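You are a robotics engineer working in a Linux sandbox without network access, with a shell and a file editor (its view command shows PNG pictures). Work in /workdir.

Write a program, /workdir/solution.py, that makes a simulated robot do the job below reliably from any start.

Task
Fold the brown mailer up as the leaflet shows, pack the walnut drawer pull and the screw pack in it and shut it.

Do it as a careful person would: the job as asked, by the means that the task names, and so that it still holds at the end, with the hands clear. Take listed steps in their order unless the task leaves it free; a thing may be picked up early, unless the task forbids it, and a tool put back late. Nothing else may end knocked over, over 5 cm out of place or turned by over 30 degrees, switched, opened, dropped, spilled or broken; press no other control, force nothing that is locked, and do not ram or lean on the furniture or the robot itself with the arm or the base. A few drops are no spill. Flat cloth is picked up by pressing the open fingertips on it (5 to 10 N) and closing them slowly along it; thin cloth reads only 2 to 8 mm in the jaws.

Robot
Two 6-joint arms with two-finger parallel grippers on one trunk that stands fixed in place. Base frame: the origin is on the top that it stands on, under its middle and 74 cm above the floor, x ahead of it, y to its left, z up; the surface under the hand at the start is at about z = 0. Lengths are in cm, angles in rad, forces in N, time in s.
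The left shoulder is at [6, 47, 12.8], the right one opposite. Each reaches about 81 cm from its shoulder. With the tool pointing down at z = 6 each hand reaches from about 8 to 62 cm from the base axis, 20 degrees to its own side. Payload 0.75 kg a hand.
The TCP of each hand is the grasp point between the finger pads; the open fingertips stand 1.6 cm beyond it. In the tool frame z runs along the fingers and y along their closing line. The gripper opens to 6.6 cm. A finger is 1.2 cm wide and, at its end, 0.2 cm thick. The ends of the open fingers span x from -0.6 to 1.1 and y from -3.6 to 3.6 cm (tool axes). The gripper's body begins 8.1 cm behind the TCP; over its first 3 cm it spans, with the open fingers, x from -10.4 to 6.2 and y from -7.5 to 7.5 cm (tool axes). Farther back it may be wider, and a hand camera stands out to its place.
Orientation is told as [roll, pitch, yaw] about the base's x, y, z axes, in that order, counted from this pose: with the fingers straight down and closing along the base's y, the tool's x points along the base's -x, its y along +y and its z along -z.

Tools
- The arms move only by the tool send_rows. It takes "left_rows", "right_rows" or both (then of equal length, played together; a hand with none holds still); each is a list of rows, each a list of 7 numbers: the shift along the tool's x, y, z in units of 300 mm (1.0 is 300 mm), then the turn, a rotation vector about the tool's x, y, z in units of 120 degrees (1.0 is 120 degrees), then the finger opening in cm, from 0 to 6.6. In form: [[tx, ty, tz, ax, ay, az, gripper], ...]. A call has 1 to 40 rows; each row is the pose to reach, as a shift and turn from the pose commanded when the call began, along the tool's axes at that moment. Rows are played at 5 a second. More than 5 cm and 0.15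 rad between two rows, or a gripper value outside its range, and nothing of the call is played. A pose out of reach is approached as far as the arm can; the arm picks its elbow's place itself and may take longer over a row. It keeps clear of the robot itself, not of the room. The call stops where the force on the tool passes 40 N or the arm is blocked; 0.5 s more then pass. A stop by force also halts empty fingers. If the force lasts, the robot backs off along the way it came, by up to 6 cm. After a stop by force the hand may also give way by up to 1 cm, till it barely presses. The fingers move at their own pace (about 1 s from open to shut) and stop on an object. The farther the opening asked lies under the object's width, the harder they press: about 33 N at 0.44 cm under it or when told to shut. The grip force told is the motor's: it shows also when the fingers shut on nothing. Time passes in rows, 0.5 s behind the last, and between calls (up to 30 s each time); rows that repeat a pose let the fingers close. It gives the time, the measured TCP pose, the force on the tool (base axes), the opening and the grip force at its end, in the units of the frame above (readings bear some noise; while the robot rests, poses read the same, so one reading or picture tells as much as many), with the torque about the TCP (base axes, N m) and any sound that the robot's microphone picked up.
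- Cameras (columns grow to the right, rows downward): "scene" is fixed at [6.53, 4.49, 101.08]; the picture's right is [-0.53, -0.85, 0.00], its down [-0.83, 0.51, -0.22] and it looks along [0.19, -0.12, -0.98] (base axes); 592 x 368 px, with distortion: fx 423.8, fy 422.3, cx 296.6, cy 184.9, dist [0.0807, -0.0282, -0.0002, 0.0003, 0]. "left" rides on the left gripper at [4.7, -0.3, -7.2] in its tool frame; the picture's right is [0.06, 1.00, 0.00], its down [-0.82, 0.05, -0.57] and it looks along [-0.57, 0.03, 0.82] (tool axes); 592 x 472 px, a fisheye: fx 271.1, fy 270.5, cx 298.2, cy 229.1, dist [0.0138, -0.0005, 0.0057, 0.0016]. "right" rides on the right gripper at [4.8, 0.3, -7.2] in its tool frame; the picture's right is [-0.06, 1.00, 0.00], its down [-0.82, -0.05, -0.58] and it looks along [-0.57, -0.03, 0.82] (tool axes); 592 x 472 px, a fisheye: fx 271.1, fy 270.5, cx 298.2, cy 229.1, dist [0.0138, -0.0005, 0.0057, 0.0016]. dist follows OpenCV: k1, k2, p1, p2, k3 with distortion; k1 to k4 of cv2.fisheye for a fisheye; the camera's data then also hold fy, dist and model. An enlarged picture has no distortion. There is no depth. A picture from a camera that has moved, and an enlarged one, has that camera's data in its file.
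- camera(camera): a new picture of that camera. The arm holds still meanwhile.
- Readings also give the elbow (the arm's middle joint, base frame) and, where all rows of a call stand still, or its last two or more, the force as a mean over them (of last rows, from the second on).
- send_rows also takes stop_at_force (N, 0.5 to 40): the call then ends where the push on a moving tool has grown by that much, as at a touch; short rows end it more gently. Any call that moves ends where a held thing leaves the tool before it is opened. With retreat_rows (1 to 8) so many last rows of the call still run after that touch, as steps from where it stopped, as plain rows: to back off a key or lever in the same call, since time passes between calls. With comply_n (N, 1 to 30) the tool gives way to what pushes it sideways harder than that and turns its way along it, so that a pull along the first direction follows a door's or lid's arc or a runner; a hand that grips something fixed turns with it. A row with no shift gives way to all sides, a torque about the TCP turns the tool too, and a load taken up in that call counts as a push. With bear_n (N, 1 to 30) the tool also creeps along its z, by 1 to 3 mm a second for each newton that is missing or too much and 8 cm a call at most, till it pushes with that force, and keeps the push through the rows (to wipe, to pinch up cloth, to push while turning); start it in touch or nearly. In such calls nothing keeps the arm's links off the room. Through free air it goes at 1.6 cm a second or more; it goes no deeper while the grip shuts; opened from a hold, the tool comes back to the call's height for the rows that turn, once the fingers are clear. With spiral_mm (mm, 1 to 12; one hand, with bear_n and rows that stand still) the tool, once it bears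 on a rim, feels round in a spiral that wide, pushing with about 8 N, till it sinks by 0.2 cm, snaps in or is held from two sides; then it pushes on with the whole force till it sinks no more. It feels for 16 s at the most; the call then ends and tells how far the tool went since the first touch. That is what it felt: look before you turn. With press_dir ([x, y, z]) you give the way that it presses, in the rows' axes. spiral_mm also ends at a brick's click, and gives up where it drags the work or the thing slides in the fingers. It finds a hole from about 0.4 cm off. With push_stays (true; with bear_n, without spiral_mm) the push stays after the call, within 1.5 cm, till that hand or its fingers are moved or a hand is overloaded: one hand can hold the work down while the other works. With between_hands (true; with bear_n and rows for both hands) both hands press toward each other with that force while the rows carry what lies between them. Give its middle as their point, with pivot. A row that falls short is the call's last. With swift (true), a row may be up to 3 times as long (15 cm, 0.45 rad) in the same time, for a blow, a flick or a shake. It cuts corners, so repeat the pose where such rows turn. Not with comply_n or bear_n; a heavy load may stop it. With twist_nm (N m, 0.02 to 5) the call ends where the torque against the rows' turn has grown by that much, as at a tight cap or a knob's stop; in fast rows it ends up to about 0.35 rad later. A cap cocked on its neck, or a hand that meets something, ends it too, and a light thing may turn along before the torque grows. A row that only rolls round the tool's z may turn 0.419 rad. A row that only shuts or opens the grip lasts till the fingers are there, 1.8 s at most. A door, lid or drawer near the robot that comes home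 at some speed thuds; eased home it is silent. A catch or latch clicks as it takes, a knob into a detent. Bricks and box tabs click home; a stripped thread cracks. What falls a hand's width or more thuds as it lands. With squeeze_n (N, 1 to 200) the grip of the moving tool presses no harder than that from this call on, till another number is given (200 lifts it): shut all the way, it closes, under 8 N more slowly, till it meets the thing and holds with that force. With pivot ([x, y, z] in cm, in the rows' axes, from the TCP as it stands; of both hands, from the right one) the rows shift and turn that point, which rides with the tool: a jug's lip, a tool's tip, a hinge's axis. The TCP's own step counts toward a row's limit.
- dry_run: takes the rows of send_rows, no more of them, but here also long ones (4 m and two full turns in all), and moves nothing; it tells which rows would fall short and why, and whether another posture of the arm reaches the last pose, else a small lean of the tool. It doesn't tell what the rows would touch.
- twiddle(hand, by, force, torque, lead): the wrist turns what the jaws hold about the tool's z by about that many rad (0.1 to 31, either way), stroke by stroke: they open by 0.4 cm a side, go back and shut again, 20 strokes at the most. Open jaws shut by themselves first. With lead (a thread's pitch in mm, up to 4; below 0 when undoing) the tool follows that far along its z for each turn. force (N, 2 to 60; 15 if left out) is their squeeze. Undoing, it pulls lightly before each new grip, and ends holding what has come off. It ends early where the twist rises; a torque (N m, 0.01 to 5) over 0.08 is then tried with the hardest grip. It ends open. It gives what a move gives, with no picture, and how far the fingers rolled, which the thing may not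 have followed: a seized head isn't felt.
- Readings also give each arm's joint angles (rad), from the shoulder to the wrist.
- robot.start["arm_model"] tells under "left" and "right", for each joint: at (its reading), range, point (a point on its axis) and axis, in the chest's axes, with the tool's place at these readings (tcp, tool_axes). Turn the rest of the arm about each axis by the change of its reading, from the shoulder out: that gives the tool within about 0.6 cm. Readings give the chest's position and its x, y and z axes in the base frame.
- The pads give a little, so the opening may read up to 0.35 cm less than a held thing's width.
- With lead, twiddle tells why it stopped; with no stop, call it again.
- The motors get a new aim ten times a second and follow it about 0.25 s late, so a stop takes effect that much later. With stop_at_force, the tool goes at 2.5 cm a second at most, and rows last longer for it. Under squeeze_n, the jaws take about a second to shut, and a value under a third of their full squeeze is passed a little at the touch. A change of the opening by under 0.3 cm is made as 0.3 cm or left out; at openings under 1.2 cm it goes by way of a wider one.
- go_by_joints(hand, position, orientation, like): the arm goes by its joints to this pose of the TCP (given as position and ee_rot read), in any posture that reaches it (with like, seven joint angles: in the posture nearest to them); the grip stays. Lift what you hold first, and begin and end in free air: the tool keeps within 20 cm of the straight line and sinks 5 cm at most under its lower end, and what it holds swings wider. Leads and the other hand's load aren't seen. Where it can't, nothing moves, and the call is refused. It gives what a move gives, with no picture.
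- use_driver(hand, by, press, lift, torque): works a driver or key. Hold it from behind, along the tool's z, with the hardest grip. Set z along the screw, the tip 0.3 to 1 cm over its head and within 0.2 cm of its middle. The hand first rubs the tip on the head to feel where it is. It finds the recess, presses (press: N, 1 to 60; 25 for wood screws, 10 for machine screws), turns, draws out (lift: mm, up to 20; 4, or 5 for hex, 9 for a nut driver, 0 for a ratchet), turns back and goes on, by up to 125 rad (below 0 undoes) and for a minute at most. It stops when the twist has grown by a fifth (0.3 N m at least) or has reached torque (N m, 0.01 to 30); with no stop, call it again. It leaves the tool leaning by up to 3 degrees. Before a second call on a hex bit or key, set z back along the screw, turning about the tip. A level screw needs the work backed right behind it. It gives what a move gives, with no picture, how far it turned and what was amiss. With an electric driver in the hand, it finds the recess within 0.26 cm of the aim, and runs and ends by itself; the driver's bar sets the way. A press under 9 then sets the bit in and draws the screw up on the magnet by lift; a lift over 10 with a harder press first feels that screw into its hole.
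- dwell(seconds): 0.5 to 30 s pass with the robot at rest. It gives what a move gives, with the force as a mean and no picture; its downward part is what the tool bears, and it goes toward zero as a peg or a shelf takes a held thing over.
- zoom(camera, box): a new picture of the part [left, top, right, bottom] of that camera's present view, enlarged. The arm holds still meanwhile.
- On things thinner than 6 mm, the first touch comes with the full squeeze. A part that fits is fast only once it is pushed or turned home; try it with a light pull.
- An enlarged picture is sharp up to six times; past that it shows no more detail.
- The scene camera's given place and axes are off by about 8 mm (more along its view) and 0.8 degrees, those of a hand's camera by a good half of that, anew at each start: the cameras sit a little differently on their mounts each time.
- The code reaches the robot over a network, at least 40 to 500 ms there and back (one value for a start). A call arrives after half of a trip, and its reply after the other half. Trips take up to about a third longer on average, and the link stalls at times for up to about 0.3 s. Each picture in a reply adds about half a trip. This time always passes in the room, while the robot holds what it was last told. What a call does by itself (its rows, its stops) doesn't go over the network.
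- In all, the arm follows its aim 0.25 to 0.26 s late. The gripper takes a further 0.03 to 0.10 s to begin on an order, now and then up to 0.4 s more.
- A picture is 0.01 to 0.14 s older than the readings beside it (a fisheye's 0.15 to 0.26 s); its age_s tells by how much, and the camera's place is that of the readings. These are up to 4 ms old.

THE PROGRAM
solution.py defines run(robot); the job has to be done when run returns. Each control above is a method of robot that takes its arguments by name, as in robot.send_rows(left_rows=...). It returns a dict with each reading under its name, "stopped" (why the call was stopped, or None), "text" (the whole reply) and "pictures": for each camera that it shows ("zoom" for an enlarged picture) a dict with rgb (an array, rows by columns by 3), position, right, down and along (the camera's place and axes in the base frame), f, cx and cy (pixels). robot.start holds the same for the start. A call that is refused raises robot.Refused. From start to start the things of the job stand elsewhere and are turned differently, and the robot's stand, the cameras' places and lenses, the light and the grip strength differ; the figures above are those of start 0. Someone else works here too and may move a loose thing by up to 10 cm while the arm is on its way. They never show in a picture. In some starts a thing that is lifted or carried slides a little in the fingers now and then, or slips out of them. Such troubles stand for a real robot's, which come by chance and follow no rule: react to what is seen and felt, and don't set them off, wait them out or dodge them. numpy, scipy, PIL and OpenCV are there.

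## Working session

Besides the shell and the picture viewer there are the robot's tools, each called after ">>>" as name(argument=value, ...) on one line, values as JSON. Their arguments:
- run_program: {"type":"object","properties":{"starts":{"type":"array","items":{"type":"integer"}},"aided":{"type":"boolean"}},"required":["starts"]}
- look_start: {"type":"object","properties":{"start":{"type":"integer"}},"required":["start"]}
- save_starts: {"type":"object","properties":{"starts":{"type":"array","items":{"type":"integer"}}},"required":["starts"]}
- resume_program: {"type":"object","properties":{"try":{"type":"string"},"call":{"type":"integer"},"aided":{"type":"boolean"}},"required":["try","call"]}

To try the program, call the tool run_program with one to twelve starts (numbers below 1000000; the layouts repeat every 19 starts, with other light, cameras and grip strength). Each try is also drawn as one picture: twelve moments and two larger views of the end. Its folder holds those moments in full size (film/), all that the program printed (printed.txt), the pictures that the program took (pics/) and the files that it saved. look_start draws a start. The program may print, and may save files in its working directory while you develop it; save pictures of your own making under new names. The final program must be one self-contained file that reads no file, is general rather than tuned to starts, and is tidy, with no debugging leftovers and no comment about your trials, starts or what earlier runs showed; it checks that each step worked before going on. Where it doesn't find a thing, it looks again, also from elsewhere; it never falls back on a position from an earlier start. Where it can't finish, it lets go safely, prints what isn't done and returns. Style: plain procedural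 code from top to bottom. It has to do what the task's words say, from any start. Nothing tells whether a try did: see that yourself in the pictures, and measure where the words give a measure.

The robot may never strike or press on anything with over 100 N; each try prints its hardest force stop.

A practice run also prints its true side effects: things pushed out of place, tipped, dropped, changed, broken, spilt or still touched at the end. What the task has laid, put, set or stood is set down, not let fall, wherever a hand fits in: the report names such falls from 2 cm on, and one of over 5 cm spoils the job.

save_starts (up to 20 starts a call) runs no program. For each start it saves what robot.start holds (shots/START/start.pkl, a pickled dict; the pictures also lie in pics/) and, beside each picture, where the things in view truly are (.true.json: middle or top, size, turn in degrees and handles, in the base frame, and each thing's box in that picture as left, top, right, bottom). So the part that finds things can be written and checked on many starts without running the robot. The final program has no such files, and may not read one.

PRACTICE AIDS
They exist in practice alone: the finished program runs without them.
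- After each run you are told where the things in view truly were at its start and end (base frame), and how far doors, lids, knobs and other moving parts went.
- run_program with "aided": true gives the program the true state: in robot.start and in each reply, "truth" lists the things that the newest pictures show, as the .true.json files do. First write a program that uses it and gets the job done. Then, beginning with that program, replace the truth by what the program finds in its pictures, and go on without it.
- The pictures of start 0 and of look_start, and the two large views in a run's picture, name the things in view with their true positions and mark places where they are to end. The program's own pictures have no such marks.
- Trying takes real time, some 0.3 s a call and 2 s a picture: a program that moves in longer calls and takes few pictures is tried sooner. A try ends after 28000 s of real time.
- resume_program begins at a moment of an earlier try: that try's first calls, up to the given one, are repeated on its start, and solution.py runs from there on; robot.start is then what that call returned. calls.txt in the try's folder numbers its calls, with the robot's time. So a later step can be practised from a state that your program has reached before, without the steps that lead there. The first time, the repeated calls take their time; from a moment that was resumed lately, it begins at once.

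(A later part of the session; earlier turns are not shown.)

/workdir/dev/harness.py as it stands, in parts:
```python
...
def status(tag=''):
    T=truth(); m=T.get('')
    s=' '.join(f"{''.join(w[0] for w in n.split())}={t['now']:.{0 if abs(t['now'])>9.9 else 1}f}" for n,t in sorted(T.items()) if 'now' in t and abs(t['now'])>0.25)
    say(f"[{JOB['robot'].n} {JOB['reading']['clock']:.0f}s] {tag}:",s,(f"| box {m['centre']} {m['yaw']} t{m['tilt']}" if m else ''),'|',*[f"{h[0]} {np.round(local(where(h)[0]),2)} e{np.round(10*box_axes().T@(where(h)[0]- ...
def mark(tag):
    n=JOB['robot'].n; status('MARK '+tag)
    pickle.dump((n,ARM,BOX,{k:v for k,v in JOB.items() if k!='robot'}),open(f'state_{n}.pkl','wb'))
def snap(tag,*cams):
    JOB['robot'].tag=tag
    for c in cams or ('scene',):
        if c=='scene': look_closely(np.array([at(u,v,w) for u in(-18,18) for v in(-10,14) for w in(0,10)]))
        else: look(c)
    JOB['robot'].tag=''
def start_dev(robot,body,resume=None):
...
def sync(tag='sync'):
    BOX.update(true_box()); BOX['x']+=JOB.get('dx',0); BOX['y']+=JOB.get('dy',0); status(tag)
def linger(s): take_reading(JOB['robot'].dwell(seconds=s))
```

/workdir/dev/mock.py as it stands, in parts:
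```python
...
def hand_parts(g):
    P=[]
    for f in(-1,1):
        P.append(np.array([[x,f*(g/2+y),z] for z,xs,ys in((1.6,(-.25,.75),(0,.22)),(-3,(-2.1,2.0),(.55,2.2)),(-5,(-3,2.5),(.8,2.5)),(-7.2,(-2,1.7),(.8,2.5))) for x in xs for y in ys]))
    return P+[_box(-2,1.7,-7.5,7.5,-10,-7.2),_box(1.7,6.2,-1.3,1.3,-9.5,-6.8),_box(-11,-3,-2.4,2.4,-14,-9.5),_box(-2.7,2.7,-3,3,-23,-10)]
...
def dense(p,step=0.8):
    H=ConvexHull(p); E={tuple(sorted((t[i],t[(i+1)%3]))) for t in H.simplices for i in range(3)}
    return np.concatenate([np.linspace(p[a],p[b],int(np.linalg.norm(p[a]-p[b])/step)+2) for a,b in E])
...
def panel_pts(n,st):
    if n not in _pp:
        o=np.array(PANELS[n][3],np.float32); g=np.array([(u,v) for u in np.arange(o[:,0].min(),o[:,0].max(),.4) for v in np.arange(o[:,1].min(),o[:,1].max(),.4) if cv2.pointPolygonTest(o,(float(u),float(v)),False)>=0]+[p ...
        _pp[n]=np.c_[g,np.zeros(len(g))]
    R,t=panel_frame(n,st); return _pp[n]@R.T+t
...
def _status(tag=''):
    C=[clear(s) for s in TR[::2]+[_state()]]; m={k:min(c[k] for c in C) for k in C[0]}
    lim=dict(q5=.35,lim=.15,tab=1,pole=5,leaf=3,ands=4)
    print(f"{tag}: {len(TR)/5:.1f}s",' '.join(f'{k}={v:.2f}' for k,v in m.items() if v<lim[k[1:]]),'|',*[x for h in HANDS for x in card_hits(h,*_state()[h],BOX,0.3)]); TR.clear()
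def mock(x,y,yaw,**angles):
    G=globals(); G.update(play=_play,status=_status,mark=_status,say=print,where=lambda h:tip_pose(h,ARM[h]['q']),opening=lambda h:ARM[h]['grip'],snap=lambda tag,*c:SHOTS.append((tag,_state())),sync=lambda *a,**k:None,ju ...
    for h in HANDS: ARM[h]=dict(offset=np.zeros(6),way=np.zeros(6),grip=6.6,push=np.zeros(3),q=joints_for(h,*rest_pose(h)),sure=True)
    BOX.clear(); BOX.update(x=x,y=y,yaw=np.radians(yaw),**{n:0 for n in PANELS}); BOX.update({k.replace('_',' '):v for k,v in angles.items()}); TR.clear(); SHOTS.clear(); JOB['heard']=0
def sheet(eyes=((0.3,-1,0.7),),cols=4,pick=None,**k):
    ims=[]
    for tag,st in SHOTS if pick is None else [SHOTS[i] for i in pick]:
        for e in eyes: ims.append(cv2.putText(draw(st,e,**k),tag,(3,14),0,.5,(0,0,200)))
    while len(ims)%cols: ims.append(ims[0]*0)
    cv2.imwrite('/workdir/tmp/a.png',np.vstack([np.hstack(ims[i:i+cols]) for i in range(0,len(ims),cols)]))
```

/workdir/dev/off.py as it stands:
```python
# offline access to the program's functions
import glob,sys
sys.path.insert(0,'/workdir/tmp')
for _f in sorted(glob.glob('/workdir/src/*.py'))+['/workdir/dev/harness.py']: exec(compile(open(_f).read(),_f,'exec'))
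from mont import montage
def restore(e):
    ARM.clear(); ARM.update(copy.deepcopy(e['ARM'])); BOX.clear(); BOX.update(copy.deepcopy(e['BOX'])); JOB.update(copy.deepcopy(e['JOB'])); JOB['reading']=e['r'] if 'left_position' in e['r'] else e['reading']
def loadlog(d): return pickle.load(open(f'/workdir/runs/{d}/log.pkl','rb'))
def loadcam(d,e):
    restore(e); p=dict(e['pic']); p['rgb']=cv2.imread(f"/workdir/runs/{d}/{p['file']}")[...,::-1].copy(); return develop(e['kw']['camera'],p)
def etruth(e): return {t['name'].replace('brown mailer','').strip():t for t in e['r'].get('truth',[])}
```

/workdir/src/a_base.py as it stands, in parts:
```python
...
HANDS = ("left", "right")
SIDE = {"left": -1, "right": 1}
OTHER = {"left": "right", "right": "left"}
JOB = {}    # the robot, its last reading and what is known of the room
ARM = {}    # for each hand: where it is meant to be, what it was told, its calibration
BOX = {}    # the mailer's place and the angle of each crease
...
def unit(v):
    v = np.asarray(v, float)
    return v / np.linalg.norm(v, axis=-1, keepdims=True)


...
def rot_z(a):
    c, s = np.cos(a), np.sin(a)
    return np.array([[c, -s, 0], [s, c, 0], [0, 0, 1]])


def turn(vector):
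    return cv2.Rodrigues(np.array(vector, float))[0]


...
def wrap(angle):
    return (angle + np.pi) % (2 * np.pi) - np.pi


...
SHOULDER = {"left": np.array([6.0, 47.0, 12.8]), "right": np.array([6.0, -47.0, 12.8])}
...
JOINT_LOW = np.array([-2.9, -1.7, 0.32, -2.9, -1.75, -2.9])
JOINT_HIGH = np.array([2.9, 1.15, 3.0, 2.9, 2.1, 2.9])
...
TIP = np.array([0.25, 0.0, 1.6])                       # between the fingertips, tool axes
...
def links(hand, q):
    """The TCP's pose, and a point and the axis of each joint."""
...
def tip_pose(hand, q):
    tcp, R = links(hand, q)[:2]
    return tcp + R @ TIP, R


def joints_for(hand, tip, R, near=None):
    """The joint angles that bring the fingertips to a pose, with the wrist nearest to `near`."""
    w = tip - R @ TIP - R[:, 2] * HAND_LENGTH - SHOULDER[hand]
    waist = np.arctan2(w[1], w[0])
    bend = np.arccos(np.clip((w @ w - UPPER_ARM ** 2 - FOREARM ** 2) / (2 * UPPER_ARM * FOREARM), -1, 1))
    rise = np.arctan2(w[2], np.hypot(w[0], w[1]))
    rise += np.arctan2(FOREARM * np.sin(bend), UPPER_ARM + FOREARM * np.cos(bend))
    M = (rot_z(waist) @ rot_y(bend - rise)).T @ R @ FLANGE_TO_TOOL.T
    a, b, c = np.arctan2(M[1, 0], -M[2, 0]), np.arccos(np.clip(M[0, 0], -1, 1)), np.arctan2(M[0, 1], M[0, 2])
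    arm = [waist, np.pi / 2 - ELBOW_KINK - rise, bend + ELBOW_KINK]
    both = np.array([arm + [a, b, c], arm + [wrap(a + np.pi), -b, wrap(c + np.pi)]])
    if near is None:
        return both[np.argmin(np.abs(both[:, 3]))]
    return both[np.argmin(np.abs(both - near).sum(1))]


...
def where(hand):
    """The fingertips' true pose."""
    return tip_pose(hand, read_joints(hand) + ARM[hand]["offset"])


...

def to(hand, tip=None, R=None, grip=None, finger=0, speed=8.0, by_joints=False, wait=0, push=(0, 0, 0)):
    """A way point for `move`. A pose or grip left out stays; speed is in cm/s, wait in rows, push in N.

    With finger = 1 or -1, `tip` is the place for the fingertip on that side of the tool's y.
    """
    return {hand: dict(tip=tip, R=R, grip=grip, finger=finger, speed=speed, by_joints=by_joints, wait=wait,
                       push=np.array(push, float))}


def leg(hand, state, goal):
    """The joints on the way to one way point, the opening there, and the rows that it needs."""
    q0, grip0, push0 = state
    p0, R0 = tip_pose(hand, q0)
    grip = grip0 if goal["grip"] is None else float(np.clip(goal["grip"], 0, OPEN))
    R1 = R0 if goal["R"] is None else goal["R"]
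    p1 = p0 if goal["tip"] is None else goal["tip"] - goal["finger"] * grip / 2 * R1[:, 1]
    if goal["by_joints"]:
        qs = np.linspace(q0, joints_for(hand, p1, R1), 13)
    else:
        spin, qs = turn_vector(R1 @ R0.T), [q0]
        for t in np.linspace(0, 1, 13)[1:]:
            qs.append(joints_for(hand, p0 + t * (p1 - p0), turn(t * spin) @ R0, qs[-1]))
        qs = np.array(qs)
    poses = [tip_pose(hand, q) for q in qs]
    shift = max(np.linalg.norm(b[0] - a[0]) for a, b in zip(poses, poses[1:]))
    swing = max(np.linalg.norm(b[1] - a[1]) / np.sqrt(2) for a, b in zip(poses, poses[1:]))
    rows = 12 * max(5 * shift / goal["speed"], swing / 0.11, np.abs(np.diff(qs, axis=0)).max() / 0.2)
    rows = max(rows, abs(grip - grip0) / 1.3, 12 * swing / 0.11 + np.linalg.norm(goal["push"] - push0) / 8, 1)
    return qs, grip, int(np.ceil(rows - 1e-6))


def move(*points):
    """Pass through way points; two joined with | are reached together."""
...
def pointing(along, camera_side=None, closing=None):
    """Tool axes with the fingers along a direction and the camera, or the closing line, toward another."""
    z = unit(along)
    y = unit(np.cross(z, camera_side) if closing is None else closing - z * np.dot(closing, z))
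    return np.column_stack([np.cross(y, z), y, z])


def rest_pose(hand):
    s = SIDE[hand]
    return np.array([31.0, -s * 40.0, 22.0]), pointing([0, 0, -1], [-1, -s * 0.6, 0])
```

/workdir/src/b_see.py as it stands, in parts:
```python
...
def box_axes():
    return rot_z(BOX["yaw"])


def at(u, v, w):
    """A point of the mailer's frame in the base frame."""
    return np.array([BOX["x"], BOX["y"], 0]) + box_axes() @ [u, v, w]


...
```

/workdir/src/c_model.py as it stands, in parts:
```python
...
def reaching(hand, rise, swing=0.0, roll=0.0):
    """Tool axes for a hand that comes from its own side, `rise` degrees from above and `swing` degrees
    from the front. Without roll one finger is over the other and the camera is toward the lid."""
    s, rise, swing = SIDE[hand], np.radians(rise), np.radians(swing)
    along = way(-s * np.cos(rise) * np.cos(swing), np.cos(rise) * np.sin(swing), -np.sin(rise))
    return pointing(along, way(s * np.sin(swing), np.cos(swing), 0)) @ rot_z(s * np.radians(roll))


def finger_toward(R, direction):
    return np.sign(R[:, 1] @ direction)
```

```bash
cd /workdir && cat > dev/e.py <<'EOF'
def hold(hand,u,v,rise=50,grip=4.5,swing=0):
    R=reaching(hand,rise,swing,90)
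    return [to(hand,at(u,v,3),R,grip,speed=15,by_joints=True),to(hand,at(u,v,0.65),speed=4),to(hand,push=(0,0,-16))]
def pry(hand,name,along,length,R,top):
    f=finger_toward(R,-UP)
    spot=lambda r,a: on(name,along,r,angle=a)
    inward=lambda a: 3*(spot(0,a)-spot(1,a))
    move(to(hand,spot(length+1.2,0)+2.5*UP,R,3,f,speed=15,by_joints=True),to(hand,spot(length+0.9,0),finger=f,speed=4),to(hand,spot(length-0.3,0),finger=f,speed=2,push=inward(0))); status('in')
    for a0 in (0,top/2):
        move(*[to(hand,spot(length-0.4,a),finger=f,speed=3,push=inward(a)) for a in a0+np.linspace(0,top/2,3)[1:]]); status('up')
    snap('pried',hand)
    move(to(hand,spot(length+1.5,top-10),finger=f)); sync('rest')
def body(robot):
    for h in HANDS: ARM[h]['push']=np.zeros(3)
    JOB.update(dx=0.33,dy=0.08)
    L,Rr='left','right'
    move(*hold(L,-7,-1)); sync()
    pry(Rr,'right lid wing',16.5,4.33,reaching(Rr,45),40)
    B=lambda u,r,a: on('back wall',u,r,-0.45,a)
    move(to(Rr,at(13.6,16.5,1),reaching(Rr,46),0,wait=2),to(Rr,at(13.3,16.5,0.2),speed=3),to(Rr,at(12.2,16.5,0.2),speed=2)); status('under')
    for u,r,a,e,sw in ((11,11,7,46,0),(9.5,10,15,40,0),(8.5,8,28,33,-5),(7.5,6,45,30,-10),(7.5,4.8,65,30,-20),(7.5,4.6,85,33,-25),(7.5,4.6,100,36,-25)):
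        move(to(Rr,B(u,r,a),reaching(Rr,e,sw),speed=4)); BOX['back wall']=a; status(f'{a}')
        if a in(15,45,85): snap(f'{a}',L)
    move(to(L,at(-7,-1,2.5)),to(L,at(-15.5,-1,2.5)),to(L,at(-15.5,-1,0.65),speed=4),to(L,push=(0,0,-16))); sync('moved')
    mark('upright')
    for a,e,sw in ((115,40,-20),(130,45,-15),(142,48,-10),(152,50,0)):
        move(to(Rr,B(7.5,4.6,a),reaching(Rr,e,sw),speed=4)); BOX['back wall']=a; status(f'{a}')
    snap('over',L,'scene'); linger(12); status('held')
    move(*[to(Rr,B(7.5,4.6,a),reaching(Rr,e,sw),speed=5) for a,e,sw in ((135,45,-15),(115,40,-20),(95,33,-25),(70,25,-28))]); sync('let go')
    snap('end',L,'scene'); mark('back up')
def run(robot): start_dev(robot,body,'/workdir/runs/006_start7/state_20.pkl')
EOF
cat > tmp/m.py <<'EOF'
exec(open('/workdir/dev/mock.py').read()); exec(open('/workdir/dev/e.py').read())
mock(22.7,2.2,-79); body(None); sheet()
EOF
python3 tmp/m.py
```

```text
in: 14.2s lq5=0.16 rlim=-0.01 rleaf=-0.60 | l.fin-/f0.0 l.fin+/f0.0 r.fin+/rlw-0.2
up: 0.8s lq5=0.17 rlim=-0.04 rleaf=-0.22 | l.fin-/f0.0 l.fin+/f0.0
up: 0.8s lq5=0.17 rlim=-0.08 rleaf=0.64 | l.fin-/f0.0 l.fin+/f0.0
under: 2.4s lq5=0.17 rlim=-0.06 rleaf=-1.36 | l.fin-/f0.0 l.fin+/f0.0 r.fin-/rlw-0.1 r.fin+/rlw-0.2
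7: 0.4s lq5=0.17 rlim=-0.01 rleaf=-0.60 | l.fin-/f0.0 l.fin+/f0.0 r.fin-/rlw-0.2 r.fin+/rlw-0.4
15: 0.6s lq5=0.17 rlim=0.03 rleaf=0.51 | l.fin-/f0.0 l.fin+/f0.0 r.fin-/rlw-0.3 r.fin+/rlw-0.4
28: 0.8s lq5=0.17 rleaf=2.18 | l.fin-/f0.0 l.fin+/f0.0 r.fin-/l0.0 r.fin-/rlw-0.4 r.fin+/l0.2 r.fin+/rlw-0.8
45: 0.8s lq5=0.17 | l.fin-/f0.0 l.fin+/f0.0 r.fin-/bw0.2 r.fin-/l-0.4 r.fin-/rlw-0.5 r.fin+/bw-0.0 r.fin+/l-0.2 r.fin+/rbe0.2 r.fin+/rlw-0.6
65: 0.6s lq5=0.17 | l.fin-/f0.0 l.fin+/f0.0 r.fin-/bw-0.4 r.fin-/l-0.3 r.fin-/rbe0.2 r.fin-/rlw-1.0 r.fin+/bw-0.3 r.fin+/l0.2 r.fin+/rbe-0.4 r.fin+/rlw0.2 r.rail/rlw-0.2
85: 0.6s lq5=0.17 | l.fin-/f0.0 l.fin+/f0.0 l.rail/llw-0.7 r.fin-/bw-0.3 r.fin-/l-0.3 r.fin-/rbe0.2 r.fin-/rlw-1.0 r.fin+/bw-0.2 r.fin+/l0.3 r.fin+/rbe-0.2 r.rail/rlw0.1
100: 0.4s lq5=0.17 | l.fin-/f0.0 l.fin+/f0.0 l.fin+/l0.2 l.fin+/llw-0.2 l.rail/llw-0.9 l.d405/tf0.3 r.fin-/bw-0.1 r.fin-/l-0.2 r.fin-/rlw-0.1 r.fin+/bw-0.1 r.fin+/l0.2 r.fin+/rbe-0.0 r.fin+/rlw0.3
upright: 2.8s lq5=0.16 | l.fin-/liw0.0 l.fin+/liw0.0 r.fin-/bw-0.1 r.fin-/l-0.2 r.fin-/rlw-0.1 r.fin+/bw-0.1 r.fin+/l0.2 r.fin+/rbe-0.0 r.fin+/rlw0.3
115: 0.4s lq5=0.26 | l.fin-/liw0.0 l.fin+/liw0.0 r.fin-/bw-0.1 r.fin-/l-0.0 r.fin-/rlw0.0 r.fin+/bw-0.1 r.fin+/l0.0 r.fin+/rbe-0.0 r.fin+/rlw0.1
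130: 0.4s lq5=0.26 rlim=0.12 | l.fin-/liw0.0 l.fin+/liw0.0 r.fin-/bw0.0 r.fin-/l0.1 r.fin-/rlw0.2 r.fin+/bw-0.1 r.fin+/l0.1 r.fin+/rbe0.1 r.fin+/rlw0.2
142: 0.4s lq5=0.26 rlim=0.03 | l.fin-/liw0.0 l.fin+/liw0.0 r.fin-/bw0.1 r.fin-/l0.1 r.fin-/rlw0.3 r.fin+/bw-0.0 r.fin+/l0.1 r.fin+/rbe0.3 r.fin+/rlw0.3
152: 0.4s lq5=0.26 rlim=-0.10 | l.fin-/liw0.0 l.fin+/liw0.0 r.fin-/bw0.1 r.fin-/l0.1 r.fin+/bw0.0 r.fin+/l0.0 r.fin+/rlw0.2
held: 0.0s lq5=0.26 rlim=-0.10 | l.fin-/liw0.0 l.fin+/liw0.0 r.fin-/bw0.1 r.fin-/l0.1 r.fin+/bw0.0 r.fin+/l0.0 r.fin+/rlw0.2
back up: 2.0s lq5=0.26 rlim=-0.01 | l.fin-/liw0.0 l.fin+/liw0.0
```

View /workdir/tmp/a.png

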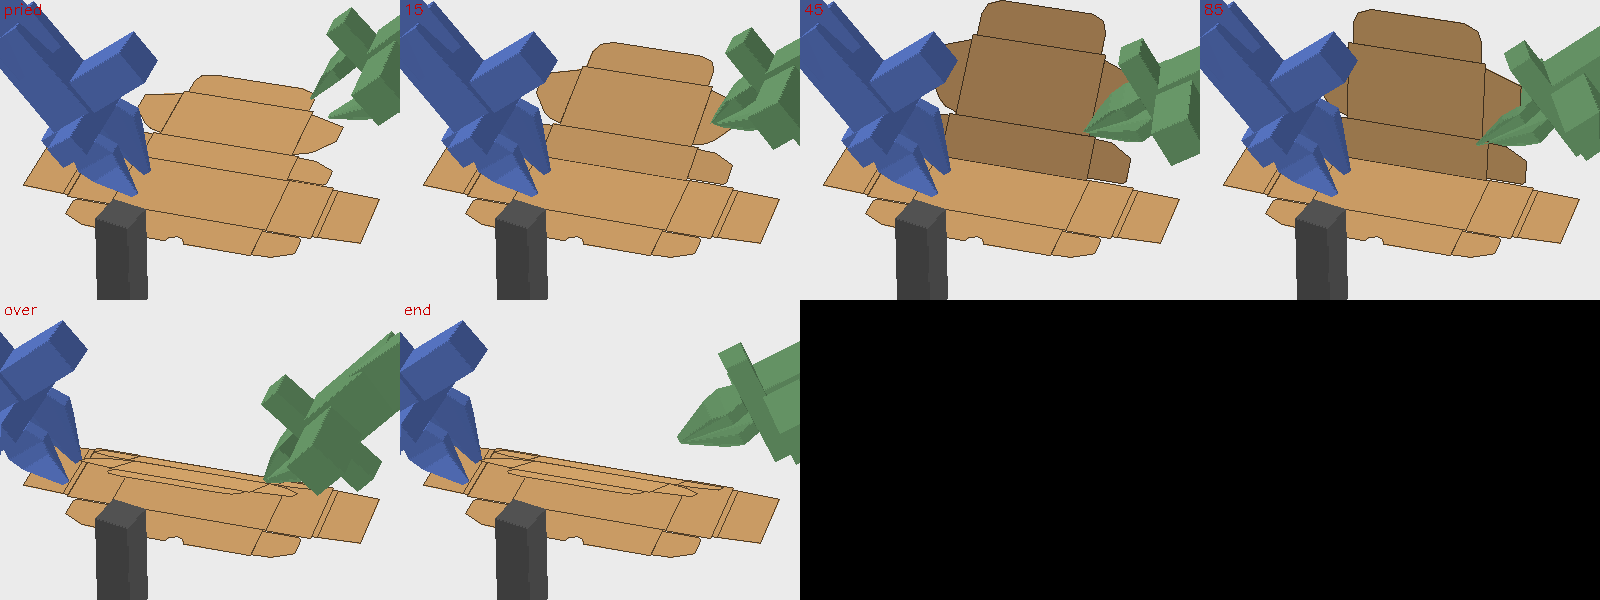

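```bash
cd /workdir && cat > dev/opt.py <<'EOF'
# offline search for hand orientations with good margins
exec(open('/workdir/dev/mock.py').read())
from functools import lru_cache
def _planes(p):
    E=ConvexHull(p).equations; return np.unique(np.round(E,4),axis=0)
_F=_planes(hand_parts(0)[1]); _B=[_planes(p) for p in hand_parts(0)[2:]]
_BV=np.concatenate(hand_parts(0)[2:]); _BD=np.concatenate([dense(p,2.5) for p in hand_parts(0)[2:]]); _BD=np.unique(np.round(_BD,2),axis=0)
_FV=hand_parts(0)[1]
@lru_cache(2000)
def _cloud(key):
    st=dict(key); P=[panel_pts(n,st)[::2] for n in PANELS]
    return np.concatenate(P).astype(np.float32),np.concatenate([[i]*len(p) for i,p in enumerate(P)])
PN=[''.join(w[0] for w in n.split()) for n in PANELS]
def body_dist(P): return np.min([(P@E[:,:3].T+E[:,3]).max(1) for E in _B],0)
def finger_dist(P,g):
    Q=P.copy(); Q[:,1]=np.abs(Q[:,1])-g/2; return (Q@_F[:,:3].T+_F[:,3]).max(1),np.linalg.norm(Q-TIP,axis=1)
def margins(h,q,g,st,other=None,soft=(),floor=1.2):
    tcp,R,pts,ax=links(h,q); m={}
    m['q5']=(abs(q[4])-0.3)/0.1; m['lim']=min((q-JOINT_LOW).min(),(JOINT_HIGH-q).min())/0.1
    D=_BD@R.T+tcp; F=np.concatenate([(_FV+[0,g/2,0])*[1,s,1] for s in(1,-1)]); FW=F@R.T+tcp
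    m['tab']=D[:,2].min()-floor; m['ftab']=(FW[F[:,2]<1,2].min()-0.3)/0.3
    A=np.concatenate([D,FW]); fore=np.linspace(pts[2],pts[3],8)
    m['pole']=min(np.hypot(A[:,0],A[:,1]).min()-2.2,np.hypot(fore[:,0],fore[:,1]).min()-6)/2-2
    m['leaf']=(44+0.6*np.minimum(A[:,2],26)-A[:,0]+np.maximum(A[:,2]-27,0)*3).min()-2
    C,lab=_cloud(tuple(st.items())); P=((C-tcp)@R).astype(np.float32); k=(P[:,2]<2.5)&(np.abs(P[:,0]+2)<12)&(np.abs(P[:,1])<11); P=P[k]; lab=lab[k]
    if len(P):
        k=P[:,2]<-4
        if k.any(): d=body_dist(P[k]); m['body/'+PN[lab[k][d.argmin()]]]=(d.min()-0.9)/0.7
        d,r=finger_dist(P,g); s=(d-0.15+0.25)/np.maximum(r,1)/0.1
        s=np.where(r<1.2,9,s)
        for n,b in dict(soft).items(): s[lab==list(PANELS).index(n)]+=b
        m['fin/'+PN[lab[s.argmin()]]]=s.min()
    if other is not None:
        t2,R2=links(OTHER[h],other[0])[:2]; P=(A-t2)@R2; P2=(_BD@R2.T+t2-tcp)@R
        m['hands']=(min(body_dist(P).min(),body_dist(P2).min(),finger_dist(P,other[1])[0].min()+1)-3)/1.5
    return m
def judge(h,poses,other=None,show=False,**kw):
    best=None
    tips=[p-f*g/2*R[:,1] for p,R,g,f,_ in poses]
    q=joints_for(h,tips[0],poses[0][1]); opts=[]
    for q0 in(q,np.r_[q[:3],wrap(q[3]+np.pi),-q[4],wrap(q[5]+np.pi)]):
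        qs=[q0]
        for t,p in zip(tips[1:],poses[1:]):
            n=joints_for(h,t,p[1]); n=n if n[4]*q0[4]>0 else np.r_[n[:3],n[3]+np.pi,-n[4],n[5]+np.pi]
            qs.append(qs[-1]+wrap(n-qs[-1]))
        qs=np.array(qs); opts.append((min((qs-JOINT_LOW).min(),(JOINT_HIGH-qs).min(),0.4)+0.01*np.sign(q0[4]),qs))
    qs=max(opts,key=lambda o:o[0])[1]; V=[]
    for k,(q,p) in enumerate(zip(qs,poses)):
        m=margins(h,q,p[2],BOX|p[4],other[k] if isinstance(other,list) else other,**kw)
        if k: m['step']=(0.9-np.abs(q-qs[k-1]).max())/0.15
        V+=list(m.values())
        if show: print('  ',np.round(q[3:],2),' '.join(f'{a}={b:.1f}' for a,b in m.items() if b<2))
    V=np.array(V); return V.min()-np.log(np.exp(-2*(V-V.min())).sum())/2
def search(h,make,low,high,n=25,pop=40,seed=0,x0=None,**kw):
    rng=np.random.default_rng(seed); low,high=np.array(low,float),np.array(high,float)
    X=rng.uniform(low,high,(pop*4,len(low)))
    if x0 is not None: X[0]=x0
    S=np.array([judge(h,make(*x),**kw) for x in X]); k=np.argsort(-S)[:pop]; X,S=X[k],S[k]
    for it in range(n):
        for i in range(pop):
            a,b=rng.choice(pop,2,False); e=np.argsort(-S)[rng.integers(5)]
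            y=np.clip(X[i]+0.7*(X[e]-X[i])+0.6*(X[a]-X[b]),low,high); s=judge(h,make(*y),**kw)
            if s>S[i]: X[i],S[i]=y,s
    x=np.round(X[S.argmax()],1); print('best',x,round(S.max(),2)); judge(h,make(*x),show=True,**kw); return x
def show_poses(h,poses,other=None,tag=''):
    for p,R,g,f,a in poses:
        SHOTS.append((tag,{h:(joints_for(h,p-f*g/2*R[:,1],R),g),OTHER[h]:other or (ARM[OTHER[h]]['q'],6.6),'box':BOX|a}))
EOF
cat > tmp/o.py <<'EOF'
exec(open('/workdir/dev/opt.py').read())
mock(18,0,-90)
L,Rr=HANDS
for roll in(90,-90):
    search(L,lambda u,v,e,s:[(at(u,v,.6),reaching(L,e,s,roll),6,0,{'back wall':a}) for a in(70,80,90)],(-6.5,-2,40,-90),(-3,1,90,90),n=8,pop=20)
    search(L,lambda u,v,e,s:[(at(u,v,.6),reaching(L,e,s,roll),6,0,{'back wall':a}) for a in range(80,161,10)],(-18,-1.5,40,-90),(-12,1.5,90,90),n=8,pop=20)
B=lambda u,r,a: on('back wall',u,r,-0.5,a)
def mk(*x):
    K=np.reshape(x,(3,3))
    return [(B(u,r,a),reaching(Rr,*[np.interp(a,(15,80,155),k) for k in K.T]),0,0,{'back wall':a}) for u,r,a in ((10,10,15),(9,8,28),(8,6,45),(8,4.8,65),(8,4.6,85),(8,4.6,105),(8,4.6,130),(8,4.6,155))]
search(Rr,mk,(15,-60,-40)*3,(80,30,130)*3,soft={'right lid wing':6,'right back ear':1},n=20)
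EOF
time python3 tmp/o.py
```

```text
best [-6.  -0.7 49.1 44.1] 0.36
   [ 1.39  0.45 -1.96] q5=1.5 tab=1.9 pole=1.4 body/lfe=1.7
   [ 1.39  0.45 -1.96] q5=1.5 tab=1.9 pole=1.4 body/lfe=1.7
   [ 1.39  0.45 -1.96] q5=1.5 tab=1.9 pole=1.4 body/lfe=1.7
best [-18.   -0.4  59.  -30.4] 1.94
   [-0.87  0.69  1.94] 
   [-0.87  0.69  1.94] 
   [-0.87  0.69  1.94] 
   [-0.87  0.69  1.94] 
   [-0.87  0.69  1.94] 
   [-0.87  0.69  1.94] 
   [-0.87  0.69  1.94] 
   [-0.87  0.69  1.94] 
   [-0.87  0.69  1.94] 
best [-5.8  0.7 63.  67.3] 0.74
   [0.65 0.73 1.59] pole=1.5
   [0.65 0.73 1.59] pole=1.5
   [0.65 0.73 1.59] pole=1.5 body/l=1.3
best [-18.    1.5  61.  -30.9] 1.96
   [-0.79  0.72 -1.23] 
   [-0.79  0.72 -1.23] 
   [-0.79  0.72 -1.23] 
   [-0.79  0.72 -1.23] 
   [-0.79  0.72 -1.23] 
   [-0.79  0.72 -1.23] 
   [-0.79  0.72 -1.23] 
   [-0.79  0.72 -1.23] 
   [-0.79  0.72 -1.23] 
best [ 38.6  13.1  83.6  19.4 -39.  129.9  54.6 -40.8  83.5] 0.22
   [ 1.9   0.49 -2.47] q5=1.9 tab=1.6
   [ 1.77  0.65 -2.31] 
   [ 1.63  0.87 -2.15] tab=1.7 body/rlw=1.1
   [ 1.45  1.14 -1.94] tab=1.2 body/rlw=0.9 fin/l=1.4
   [ 1.3   1.3  -1.78] tab=1.5
   [ 1.2   1.16 -1.88] 
   [ 1.04  1.   -1.96] 
   [ 0.82  0.88 -2.  ] 
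real	0m8.409s
user	0m8.426s
sys	0m0.102s
```

```bash
cd /workdir && python3 - <<'EOF'
s=open('src/a_base.py').read()
s=s.replace('''    if near is None:
        return both[np.argmin(np.abs(both[:, 3]))]
    return both[np.argmin(np.abs(both - near).sum(1))]''','''    return both[0 if near is None else np.argmin(np.abs(both - near).sum(1))]''')
s=s.replace('with the wrist nearest to `near`."""','with the wrist bent down or nearest to `near`."""')
open('src/a_base.py','w').write(s)
EOF
cat > src/d_fold.py <<'EOF'
# ---------------------------------------------------------------- folding

WORK_PLACE = np.array([18.0, 0.0, -np.pi / 2])


def slide_box(goal):
    """Press on the card with both hands and carry it toward a place, by a limited turn."""
    start = np.array([BOX["x"], BOX["y"], BOX["yaw"]])
    change = np.r_[goal[:2] - start[:2], np.clip(wrap(goal[2] - start[2]), -0.9, 0.9)]
    spots = {h: box_axes().T @ rot_z(-change[2] / 2) @ [0, -s * 7.0, 0] + [0, 2, 0] for h, s in SIDE.items()}

    def both(height, **how):
        point = {}
        for hand, s in SIDE.items():
            point |= to(hand, at(*spots[hand]) + height * UP, pointing([0, s * 0.45, -1], [0, -s, 0]), 0, **how)
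        return point

    path = [both(6, speed=18, by_joints=True), both(0.5, speed=6), both(0.5, push=-10 * UP)]
    for t in np.linspace(0, 1, 5)[1:]:
        BOX.update(zip(("x", "y", "yaw"), start + t * change))
        path.append(both(0.5, speed=5, push=-10 * UP))
    return move(*path, *[both(0.5, push=-force * UP) for force in (7, 4, 2, 0)], both(0.9, speed=1), both(4))


def hold(hand, u, v, rise, swing, grip=6.0):
    """Way points that pin the card to the table with both fingertips."""
    R = reaching(hand, rise, swing, 90)
    return [to(hand, at(u, v, 3), R, grip, speed=15, by_joints=True), to(hand, at(u, v, 0.6), speed=5), to(hand, push=-16 * UP)]


def lift_off(hand, height=3.0):
    tip = tip_pose(hand, ARM[hand]["q"])[0]
    return [to(hand), to(hand, tip + 0.6 * UP, speed=2), to(hand, tip + height * UP)]


def pry(hand, name, along, length, R, top):
    """Push the lower fingertip against a flat panel's edge and lift it, so that it stays off the table."""
    f = finger_toward(R, -UP)

    def edge(r, angle, force=0, **how):
        inward = on(name, along, 0, 0, angle) - on(name, along, 1, 0, angle)
        return to(hand, on(name, along, length + r, 0, angle), finger=f, push=force * inward, **how)

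    move(to(hand, on(name, along, length + 1.2, 2.5, 0), R, 3, f, speed=15, by_joints=True), edge(0.9, 0, speed=4),
         edge(-0.3, 0, 3, speed=2))
    status('in')
    move(*[edge(-0.4, angle, 3, speed=3) for angle in np.linspace(0, top, 7)[1:]])
    status('up'); snap('pried', hand)
    move(edge(0, top), edge(1.5, top - 10))


EOF
cat > dev/e.py <<'EOF'
def body(robot):
    for h in HANDS: ARM[h]['push']=np.zeros(3)
    JOB.update(dx=0.33,dy=0.08)
    L,Rr='left','right'
    slide_box(WORK_PLACE); sync('slid'); mark('placed')
    move(*hold(L,-5.5,-0.7,55,42)); sync()
    pry(Rr,'right lid wing',16.5,4.33,reaching(Rr,45,-5),55); sync('rest'); mark('pried')
    B=lambda u,r,a: on('back wall',u,r,-0.6,a)
    move(to(Rr,at(14.5,16.5,2),reaching(Rr,42,-10,90),0,by_joints=True),to(Rr,at(13.3,16.3,0.55),speed=4),to(Rr,at(11.8,16.3,0.55),speed=3)); status('under')
    for u,r,a,e,sw in ((10.5,10.5,8,38,-10),(9.5,10,15,33,-10),(8.5,8,28,28,-15),(7.5,6,45,27,-22),(7.5,4.8,65,27,-30),(7.5,4.6,85,30,-35)):
        move(to(Rr,B(u,r,a),reaching(Rr,e,sw,90),speed=4)); BOX['back wall']=a; status(f'{a}')
        if a in(15,45,85): snap(f'{a}',L)
    move(to(Rr,B(7.5,4.6,65),reaching(Rr,27,-30,90)),to(Rr,B(7.5,4.8,40),reaching(Rr,28,-22,90)));BOX['back wall']=40; sync('back')
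    move(*lift_off(L),*hold(L,-17.5,0,59,-20)); sync('moved')
    mark('upright')
    for a,e,sw in ((65,27,-30),(90,32,-35),(115,40,-35),(135,48,-35),(153,55,-35)):
        move(to(Rr,B(7.5,4.6,a),reaching(Rr,e,sw,90),speed=4)); BOX['back wall']=a; status(f'{a}')
    snap('over',L,'scene'); linger(12); status('held')
    move(*[to(Rr,B(7.5,4.6,a),reaching(Rr,e,sw,90),speed=5) for a,e,sw in ((135,48,-35),(115,40,-35),(90,32,-35),(65,27,-30))]); BOX['back wall']=90; sync('let go')
    snap('end',L,'scene'); mark('back up')
def run(robot): start_dev(robot,body,'/workdir/runs/006_start7/state_20.pkl')
EOF
python3 tmp/m.py; ./mk dev/e.py
```

```text
placed: 7.2s hands=2.53 |
in: 13.2s hands=2.46 | l.fin-/f0.0 l.fin+/f0.0 r.fin+/rlw-0.3
up: 2.4s rlim=0.05 | l.fin-/f0.0 l.fin+/f0.0
pried: 0.6s rlim=0.04 | l.fin-/f0.0 l.fin+/f0.0
under: 10.0s rleaf=2.34 | l.fin-/f0.0 l.fin+/f0.0 r.fin-/rlw-0.1 r.fin+/rlw-0.1
8: 0.4s  | l.fin-/f0.0 l.fin+/f0.0 r.fin-/rlw-0.5 r.fin+/rlw-0.5
15: 0.6s  | l.fin-/f0.0 l.fin+/f0.0 r.fin-/rlw-0.7 r.fin+/rlw-0.5
28: 0.8s  | l.fin-/f0.0 l.fin+/f0.0 r.fin-/l0.0 r.fin-/rlw-0.9 r.fin+/l-0.0 r.fin+/rlw-0.6
45: 0.8s  | l.fin-/f0.0 l.fin+/f0.0 r.fin-/l-0.3 r.fin-/rlw-1.1 r.fin+/l-0.4 r.fin+/rlw-0.7
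65: 0.6s  | l.fin-/f0.0 l.fin+/f0.0 r.fin-/bw0.1 r.fin-/l0.1 r.fin-/rlw0.2 r.fin+/bw-0.1 r.fin+/l-0.3 r.fin+/rbe0.2 r.fin+/rlw-1.0
85: 0.6s  | l.fin-/f0.0 l.fin+/f0.0 r.fin-/bw0.2 r.fin-/l0.2 r.fin+/bw0.1 r.fin+/l0.0 r.fin+/rlw-0.1
upright: 6.2s  | l.fin-/liw0.1 l.fin+/liw0.1 r.fin-/bw-0.1 r.fin-/l-0.4 r.fin-/rlw-1.1 r.fin+/bw-0.5 r.fin+/l-0.3 r.fin+/rbe-0.3 r.fin+/rlw-0.2 r.rail/rlw-0.2
65: 0.6s  | l.fin-/liw0.1 l.fin+/liw0.1 r.fin-/bw0.1 r.fin-/l0.1 r.fin-/rlw0.2 r.fin+/bw-0.2 r.fin+/l-0.3 r.fin+/rbe0.1 r.fin+/rlw-0.9
90: 0.6s  | l.fin-/liw0.1 l.fin+/liw0.1 r.fin-/bw0.3 r.fin-/l0.3 r.fin+/bw0.1 r.fin+/l0.1 r.fin+/rlw0.1
115: 0.6s  | l.fin-/liw0.1 l.fin+/liw0.1 r.fin-/bw0.3 r.fin+/bw0.2 r.fin+/l0.3
135: 0.6s  | l.fin-/liw0.1 l.fin+/liw0.1 r.fin-/bw0.2 r.fin+/bw0.2
153: 0.4s  | l.fin-/liw0.1 l.fin+/liw0.1 r.fin-/bw0.3 r.fin+/bw0.2
held: 0.0s  | l.fin-/liw0.1 l.fin+/liw0.1 r.fin-/bw0.3 r.fin+/bw0.2
back up: 2.0s  | l.fin-/liw0.1 l.fin+/liw0.1
```

```bash
cd /workdir && sed -i 's/-s \* 7.0, 0\]/-s * 8.5, 0]/' src/d_fold.py && sed -i "s/print(f\"{tag}: {len(TR)\/5:.1f}s\",/print(f\"{tag}: {len(TR)\/5:.1f}s\",*[np.round(ARM[h]['q'][3:],1) for h in HANDS],/; s/card_hits(h,\*_state()\[h\],BOX,0.3)/card_hits(h,*_state()[h],BOX,0.3) if not('fin' in x and '-' not in x[-4:])/" dev/mock.py && python3 tmp/m.py | head -8
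```

```text
placed: 7.2s [-0.3  0.6  0.7] [ 0.3  0.5 -0.7]  |
in: 13.2s [ 1.   0.4 -1.5] [1.2 0.7 2.7]  | r.fin+/rlw-0.3
up: 2.4s [ 1.   0.4 -1.5] [1.1 0.7 2.8] rlim=0.05 |
pried: 0.6s [ 1.   0.4 -1.5] [1.1 0.8 2.8] rlim=0.04 |
under: 10.0s [ 1.   0.4 -1.5] [ 1.3  0.8 -2.2] rleaf=2.34 | r.fin-/rlw-0.1 r.fin+/rlw-0.1
8: 0.4s [ 1.   0.4 -1.5] [ 1.4  0.8 -2.2]  | r.fin-/rlw-0.5 r.fin+/rlw-0.5
15: 0.6s [ 1.   0.4 -1.5] [ 1.5  0.9 -2.3]  | r.fin-/rlw-0.7 r.fin+/rlw-0.5
28: 0.8s [ 1.   0.4 -1.5] [ 1.5  1.  -2.4]  | r.fin-/rlw-0.9 r.fin+/l-0.0 r.fin+/rlw-0.6
```

```bash
cd /workdir && sed -i "s/reaching(Rr,45,-5),55/reaching(Rr,45,10,180),55/" dev/e.py && python3 tmp/m.py | head -6; ./mk dev/e.py
```

```text
placed: 7.2s [-0.3  0.6  0.7] [ 0.3  0.5 -0.7]  |
in: 8.0s [ 1.   0.4 -1.5] [ 1.5  0.5 -0.5]  | r.fin-/rlw-0.3
up: 2.4s [ 1.   0.4 -1.5] [ 1.3  0.5 -0.2]  |
pried: 0.6s [ 1.   0.4 -1.5] [ 1.3  0.5 -0.2]  |
under: 4.6s [ 1.   0.4 -1.5] [ 1.3  0.8 -2.2]  | r.fin-/rlw-0.1 r.fin+/rlw-0.1
8: 0.4s [ 1.   0.4 -1.5] [ 1.4  0.8 -2.2]  | r.fin-/rlw-0.5 r.fin+/rlw-0.5
```

>>> resume_program(try="006_start7", call=20, aided=true)

```text
start 7: the program ran to its end; ended at 85 s after 29 calls; force stops 0; side effects: order box left inner is still touched; picture: runs/014_start7/film.png
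truly, at the start (base frame, cm): brown mailer middle [22.4, 2.1, 0.2], turned -79.0 degrees; walnut drawer pull middle [21.8, -26.9, 1.3], turned -45.0 degrees; brown mailer inside top [22.8, 2.2, 0.3], turned -79.0 degrees; screw pack middle [35.0, -23.5, 1.1], turned -108.0 degrees; brown mailer lid middle [37.6, 4.9, 0.2], turned to -0.0 degrees (shut 90.0, open 0.0); brown mailer back wall middle [30.1, 3.5, 0.2], turned to -0.0 degrees (shut 90.0, open 0.0); brown mailer right lid wing middle [39.5, -5.0, 0.2], turned to 0.0 degrees (shut 90.0, open 0.0); brown mailer right back ear middle [32.0, -7.5, 0.2], turned to 0.0 degrees (shut 90.0, open 0.0); brown mailer tuck flap middle [44.7, 6.3, 0.2], turned to -0.0 degrees (shut 90.0, open 0.0); brown mailer left lid wing middle [35.8, 14.9, 0.2], turned to 0.0 degrees (shut 90.0, open 0.0); brown mailer left back ear middle [27.9, 14.5, 0.2], turned to 0.0 degrees (shut 90.0, open 0.0); brown mailer right outer wall middle [24.6, -9.7, 0.2], turned to -0.0 degrees (shut 90.0, open 0.0); brown mailer right wall top middle [25.2, -12.7, 0.2], turned to -0.0 degrees (shut 90.0, open 0.0); brown mailer left outer wall middle [20.2, 13.9, 0.2], turned to -0.0 degrees (shut 90.0, open 0.0); brown mailer right inner wall middle [25.7, -15.5, 0.2], turned to 0.0 degrees (shut 90.0, open 0.0); mailer leaflet middle [61.2, 6.6, 13.3], turned -93.0 degrees
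truly, at the end (base frame, cm): brown mailer middle [22.1, 1.1, 0.2], turned -75.0 degrees; walnut drawer pull middle [21.8, -26.9, 1.3], turned -45.0 degrees; brown mailer inside top [22.5, 1.2, 0.3], turned -75.0 degrees; screw pack middle [35.0, -23.5, 1.1], turned -108.0 degrees; brown mailer left inner wall middle [17.5, 18.4, 0.1], turned to 0.1 degrees (shut 90.0, open 0.0); brown mailer left wall top middle [18.2, 15.6, 0.2], turned to -0.1 degrees (shut 90.0, open 0.0); brown mailer right back ear middle [32.4, -7.8, 0.2], turned to 0.0 degrees (shut 90.0, open 0.0); brown mailer left outer wall middle [19.0, 12.7, 0.2], turned to -0.0 degrees (shut 90.0, open 0.0); brown mailer right lid wing middle [39.6, -4.4, 1.2], turned to 33.2 degrees (shut 90.0, open 0.0); brown mailer back wall middle [29.6, 3.1, 0.2], turned to 0.0 degrees (shut 90.0, open 0.0); brown mailer right outer wall middle [25.2, -10.5, 0.2], turned to 0.1 degrees (shut 90.0, open 0.0); brown mailer left back ear middle [26.6, 13.9, 0.2], turned to 0.0 degrees (shut 90.0, open 0.0); brown mailer left front ear middle [11.8, 10.0, 0.2], turned to 0.1 degrees (shut 90.0, open 0.0); brown mailer right wall top middle [26.0, -13.4, 0.2], turned to 0.0 degrees (shut 90.0, open 0.0); brown mailer lid middle [37.0, 5.1, 0.2], turned to -0.0 degrees (shut 90.0, open 0.0); brown mailer right inner wall middle [26.7, -16.2, 0.2], turned to 0.0 degrees (shut 90.0, open 0.0)
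truly, parts that move: brown mailer lid turns from 90 (shut) to 0 (open) degrees: -0 at the start, -0.1 to 4.3 on the way, -0 at the end; brown mailer back wall turns from 90 (shut) to 0 (open) degrees: -0 at the start, -0 to 12 on the way, 0 at the end; brown mailer right lid wing turns from 90 (shut) to 0 (open) degrees: 0 at the start, 0 to 56 on the way, 33.2 at the end; brown mailer right back ear turns from 90 (shut) to 0 (open) degrees: 0 at the start, 0 to 0 on the way, 0 at the end; brown mailer tuck flap turns from 90 (shut) to 0 (open) degrees: -0 at the start, -0 to -0 on the way, 0 at the end; brown mailer left lid wing turns from 90 (shut) to 0 (open) degrees: 0 at the start, 0 to 0 on the way, 0 at the end; brown mailer left back ear turns from 90 (shut) to 0 (open) degrees: 0 at the start, 0 to 0.1 on the way, 0 at the end; brown mailer right outer wall turns from 90 (shut) to 0 (open) degrees: -0 at the start, -0 to 0.2 on the way, 0.1 at the end
```

```bash
cd /workdir && ./see
```

```text
runs/014_start7
[21 30s] slid:  | box [21.8, 0.9, 0.2] -77.0 t0 | l [-7.55  0.35  3.92] e[ 0  0 -1] g0.00 r [ 8.55 -5.04  3.99] e[ 0 -1  0] g0.00
[21 30s] MARK placed:  | box [21.8, 0.9, 0.2] -77.0 t0 | l [-7.55  0.35  3.92] e[ 0  0 -1] g0.00 r [ 8.55 -5.04  3.99] e[ 0 -1  0] g0.00
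[22 34s] sync:  | box [21.8, 0.9, 0.2] -77.0 t0 | l [-5.56 -0.76  0.65] e[-1 -1  1] g5.98 r [ 8.55 -5.07  4.15] e[ 0 -1  1] g0.00
[23 39s] in:  | box [21.9, 1.0, 0.1] -76.0 t0 | l [-5.6  -0.71  0.63] e[-1  0  0] g5.98 r [11.24 16.75  1.2 ] e[0 1 0] g3.17
[24 42s] up: rlw=41 | box [22.0, 1.1, 0.2] -76.0 t0 | l [-5.65 -0.7   0.63] e[-1  0  0] g5.98 r [ 9.9  16.75  4.12] e[ 5  1 -3] g3.12
[26 44s] rest: rlw=15 | box [22.0, 1.1, 0.2] -76.0 t0 | l [-5.51 -0.85  0.63] e[-1  0  0] g5.98 r [11.83 16.38  5.37] e[1 1 0] g3.10
[26 44s] MARK pried: rlw=15 | box [22.0, 1.1, 0.2] -76.0 t0 | l [-5.51 -0.85  0.63] e[-1  0  0] g5.98 r [11.83 16.38  5.37] e[1 1 0] g3.10
[27 49s] under: rlw=17 | box [22.0, 1.1, 0.2] -76.0 t0 | l [-5.51 -0.85  0.63] e[-1  0  0] g5.98 r [12.4  16.52  0.42] e[ 6  2 -1] g0.00
[28 50s] 8: rlw=25 | box [22.1, 1.1, 0.2] -75.0 t0 | l [-5.52 -0.85  0.64] e[-2  0  0] g5.98 r [11.99 16.68  1.03] e[15 10  0] g0.00
[29 51s] 15: bw=0.4 l=1.5 rlw=49 | box [22.1, 1.1, 0.2] -75.0 t0 | l [-5.52 -0.85  0.64] e[-2  0  0] g5.98 r [10.56 15.98  2.26] e[11 10  1] g0.00
[31 53s] 28: bw=12 l=4.3 rlw=56 | box [22.1, 1.1, 0.2] -75.0 t0 | l [-5.52 -0.85  0.64] e[-2  0  0] g5.98 r [ 9.44 13.24  3.06] e[ 9  7 -3] g0.00
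[32 54s] 45: rlw=33 | box [22.1, 1.1, 0.2] -75.0 t0 | l [-5.54 -0.85  0.64] e[-2  0  0] g5.98 r [7.55 9.85 4.11] e[1 0 1] g0.00
[34 55s] 65: rlw=33 | box [22.1, 1.1, 0.2] -75.0 t0 | l [-5.54 -0.85  0.64] e[-2  0  0] g5.98 r [7.54 7.66 4.25] e[ 0 -1  0] g0.00
[35 57s] 85: rlw=33 | box [22.1, 1.1, 0.2] -75.0 t0 | l [-5.54 -0.85  0.64] e[-2  0  0] g5.98 r [7.46 6.23 4.85] e[0 1 2] g0.00
[37 58s] back: rlw=33 | box [22.1, 1.1, 0.2] -75.0 t0 | l [-5.58 -0.85  0.64] e[-2  0  0] g5.98 r [7.61 9.   2.85] e[0 0 1] g0.00
[38 64s] moved: rlw=33 | box [22.1, 1.1, 0.2] -75.0 t0 | l [-17.58  -0.02   0.63] e[-1  0  0] g5.98 r [7.63 9.04 2.93] e[0 1 2] g0.00
[38 64s] MARK upright: rlw=33 | box [22.1, 1.1, 0.2] -75.0 t0 | l [-17.58  -0.02   0.63] e[-1  0  0] g5.98 r [7.63 9.04 2.93] e[0 1 2] g0.00
[39 65s] 65: rlw=33 | box [22.1, 1.1, 0.2] -75.0 t0 | l [-17.58  -0.02   0.63] e[-1  0  0] g5.98 r [7.57 7.61 4.06] e[1 0 0] g0.00
[40 66s] 90: rlw=33 | box [22.1, 1.1, 0.2] -75.0 t0 | l [-17.58  -0.02   0.62] e[-1  0  0] g5.98 r [7.54 5.71 4.82] e[0 0 1] g0.00
[41 68s] 115: rlw=33 | box [22.1, 1.1, 0.2] -75.0 t0 | l [-17.58  -0.02   0.62] e[-1  0  0] g5.98 r [7.51 3.75 4.66] e[0 0 1] g0.00
[42 69s] 135: rlw=33 | box [22.1, 1.1, 0.2] -75.0 t0 | l [-17.6   -0.02   0.63] e[-1  0  0] g5.98 r [7.47 2.32 3.92] e[0 0 1] g0.00
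[43 70s] 153:  | box [22.1, 1.1, 0.2] -75.0 t0 | l [-17.6   -0.02   0.63] e[-1  0  0] g5.98 r [7.41 1.36 2.85] e[-1  0  1] g0.00
[46 82s] held:  | box [22.1, 1.1, 0.2] -75.0 t0 | l [-17.6   -0.01   0.63] e[-1  0  0] g5.98 r [7.53 1.29 2.95] e[0 0 2] g0.00
[47 85s] let go: rlw=33 | box [22.1, 1.1, 0.2] -75.0 t0 | l [-17.61  -0.02   0.63] e[-1  0  0] g5.98 r [7.57 7.64 4.12] e[1 0 1] g0.00
[49 85s] MARK back up: rlw=33 | box [22.1, 1.1, 0.2] -75.0 t0 | l [-17.61  -0.02   0.63] e[-1  0  0] g5.98 r [7.57 7.64 4.12] e[1 0 1] g0.00
```

```bash
cd /workdir && python3 - <<'EOF'
import re
s=open('src/a_base.py').read()
s=s.replace("by_joints=False, wait","wrist=0, wait").replace("by_joints=by_joints","wrist=wrist")
s=s.replace('''    if goal["by_joints"]:
        qs = np.linspace(q0, joints_for(hand, p1, R1), 13)''','''    if goal["wrist"]:
        qs = np.linspace(q0, joints_for(hand, p1, R1, wrist=goal["wrist"]), 13)''')
s=s.replace("def joints_for(hand, tip, R, near=None):","def joints_for(hand, tip, R, near=None, wrist=1):")
s=s.replace("with the wrist bent down or nearest to `near`.","the wrist bent down (1), up (-1) or as in `near`.")
s=s.replace("both[0 if near is None","both[int(wrist < 0) if near is None")
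s=s.replace('''on that side of the tool's y.
''','''on that side of the tool's y.
    With wrist = 1 or -1 the arm goes by its joints to that posture, else the hand goes straight.
''')
open('src/a_base.py','w').write(s)
for f in('src/b_see.py','src/d_fold.py'):
    s=open(f).read().replace('by_joints=True','wrist=1'); open(f,'w').write(s)
EOF
cat > dev/e.py <<'EOF'
def body(robot):
    for h in HANDS: ARM[h]['push']=np.zeros(3)
    JOB.update(dx=0.33,dy=0.08)
    L,Rr='left','right'
    move(to(Rr,*rest_pose(Rr),speed=18,wrist=1))
    for name,R,g,z in (('vert open',reaching(L,90,0,90),6,0.3),('vert shut',reaching(L,90,0,90),0,0.3),('lean open',reaching(L,66,0,90),6,0.5),('lean shut',reaching(L,66,0,90),0,0.5),('chisel',reaching(L,66,0,0),0,0.4)):
        p=at(-3,2,z); d=unit((SHOULDER[L]-p)*[1,1,0])
        move(to(L,p+3*UP,R,g,speed=15,wrist=1),to(L,p,speed=4),to(L,push=-10*UP)); status(name)
        move(to(L,p+2*d,speed=3,push=-10*UP)); status('pull')
        move(to(L,p,speed=3,push=-10*UP)); status('push')
        move(*lift_off(L)); sync()
def run(robot): start_dev(robot,body,'/workdir/runs/006_start7/state_20.pkl')
EOF
./mk dev/e.py
```

```text
(no output)
```

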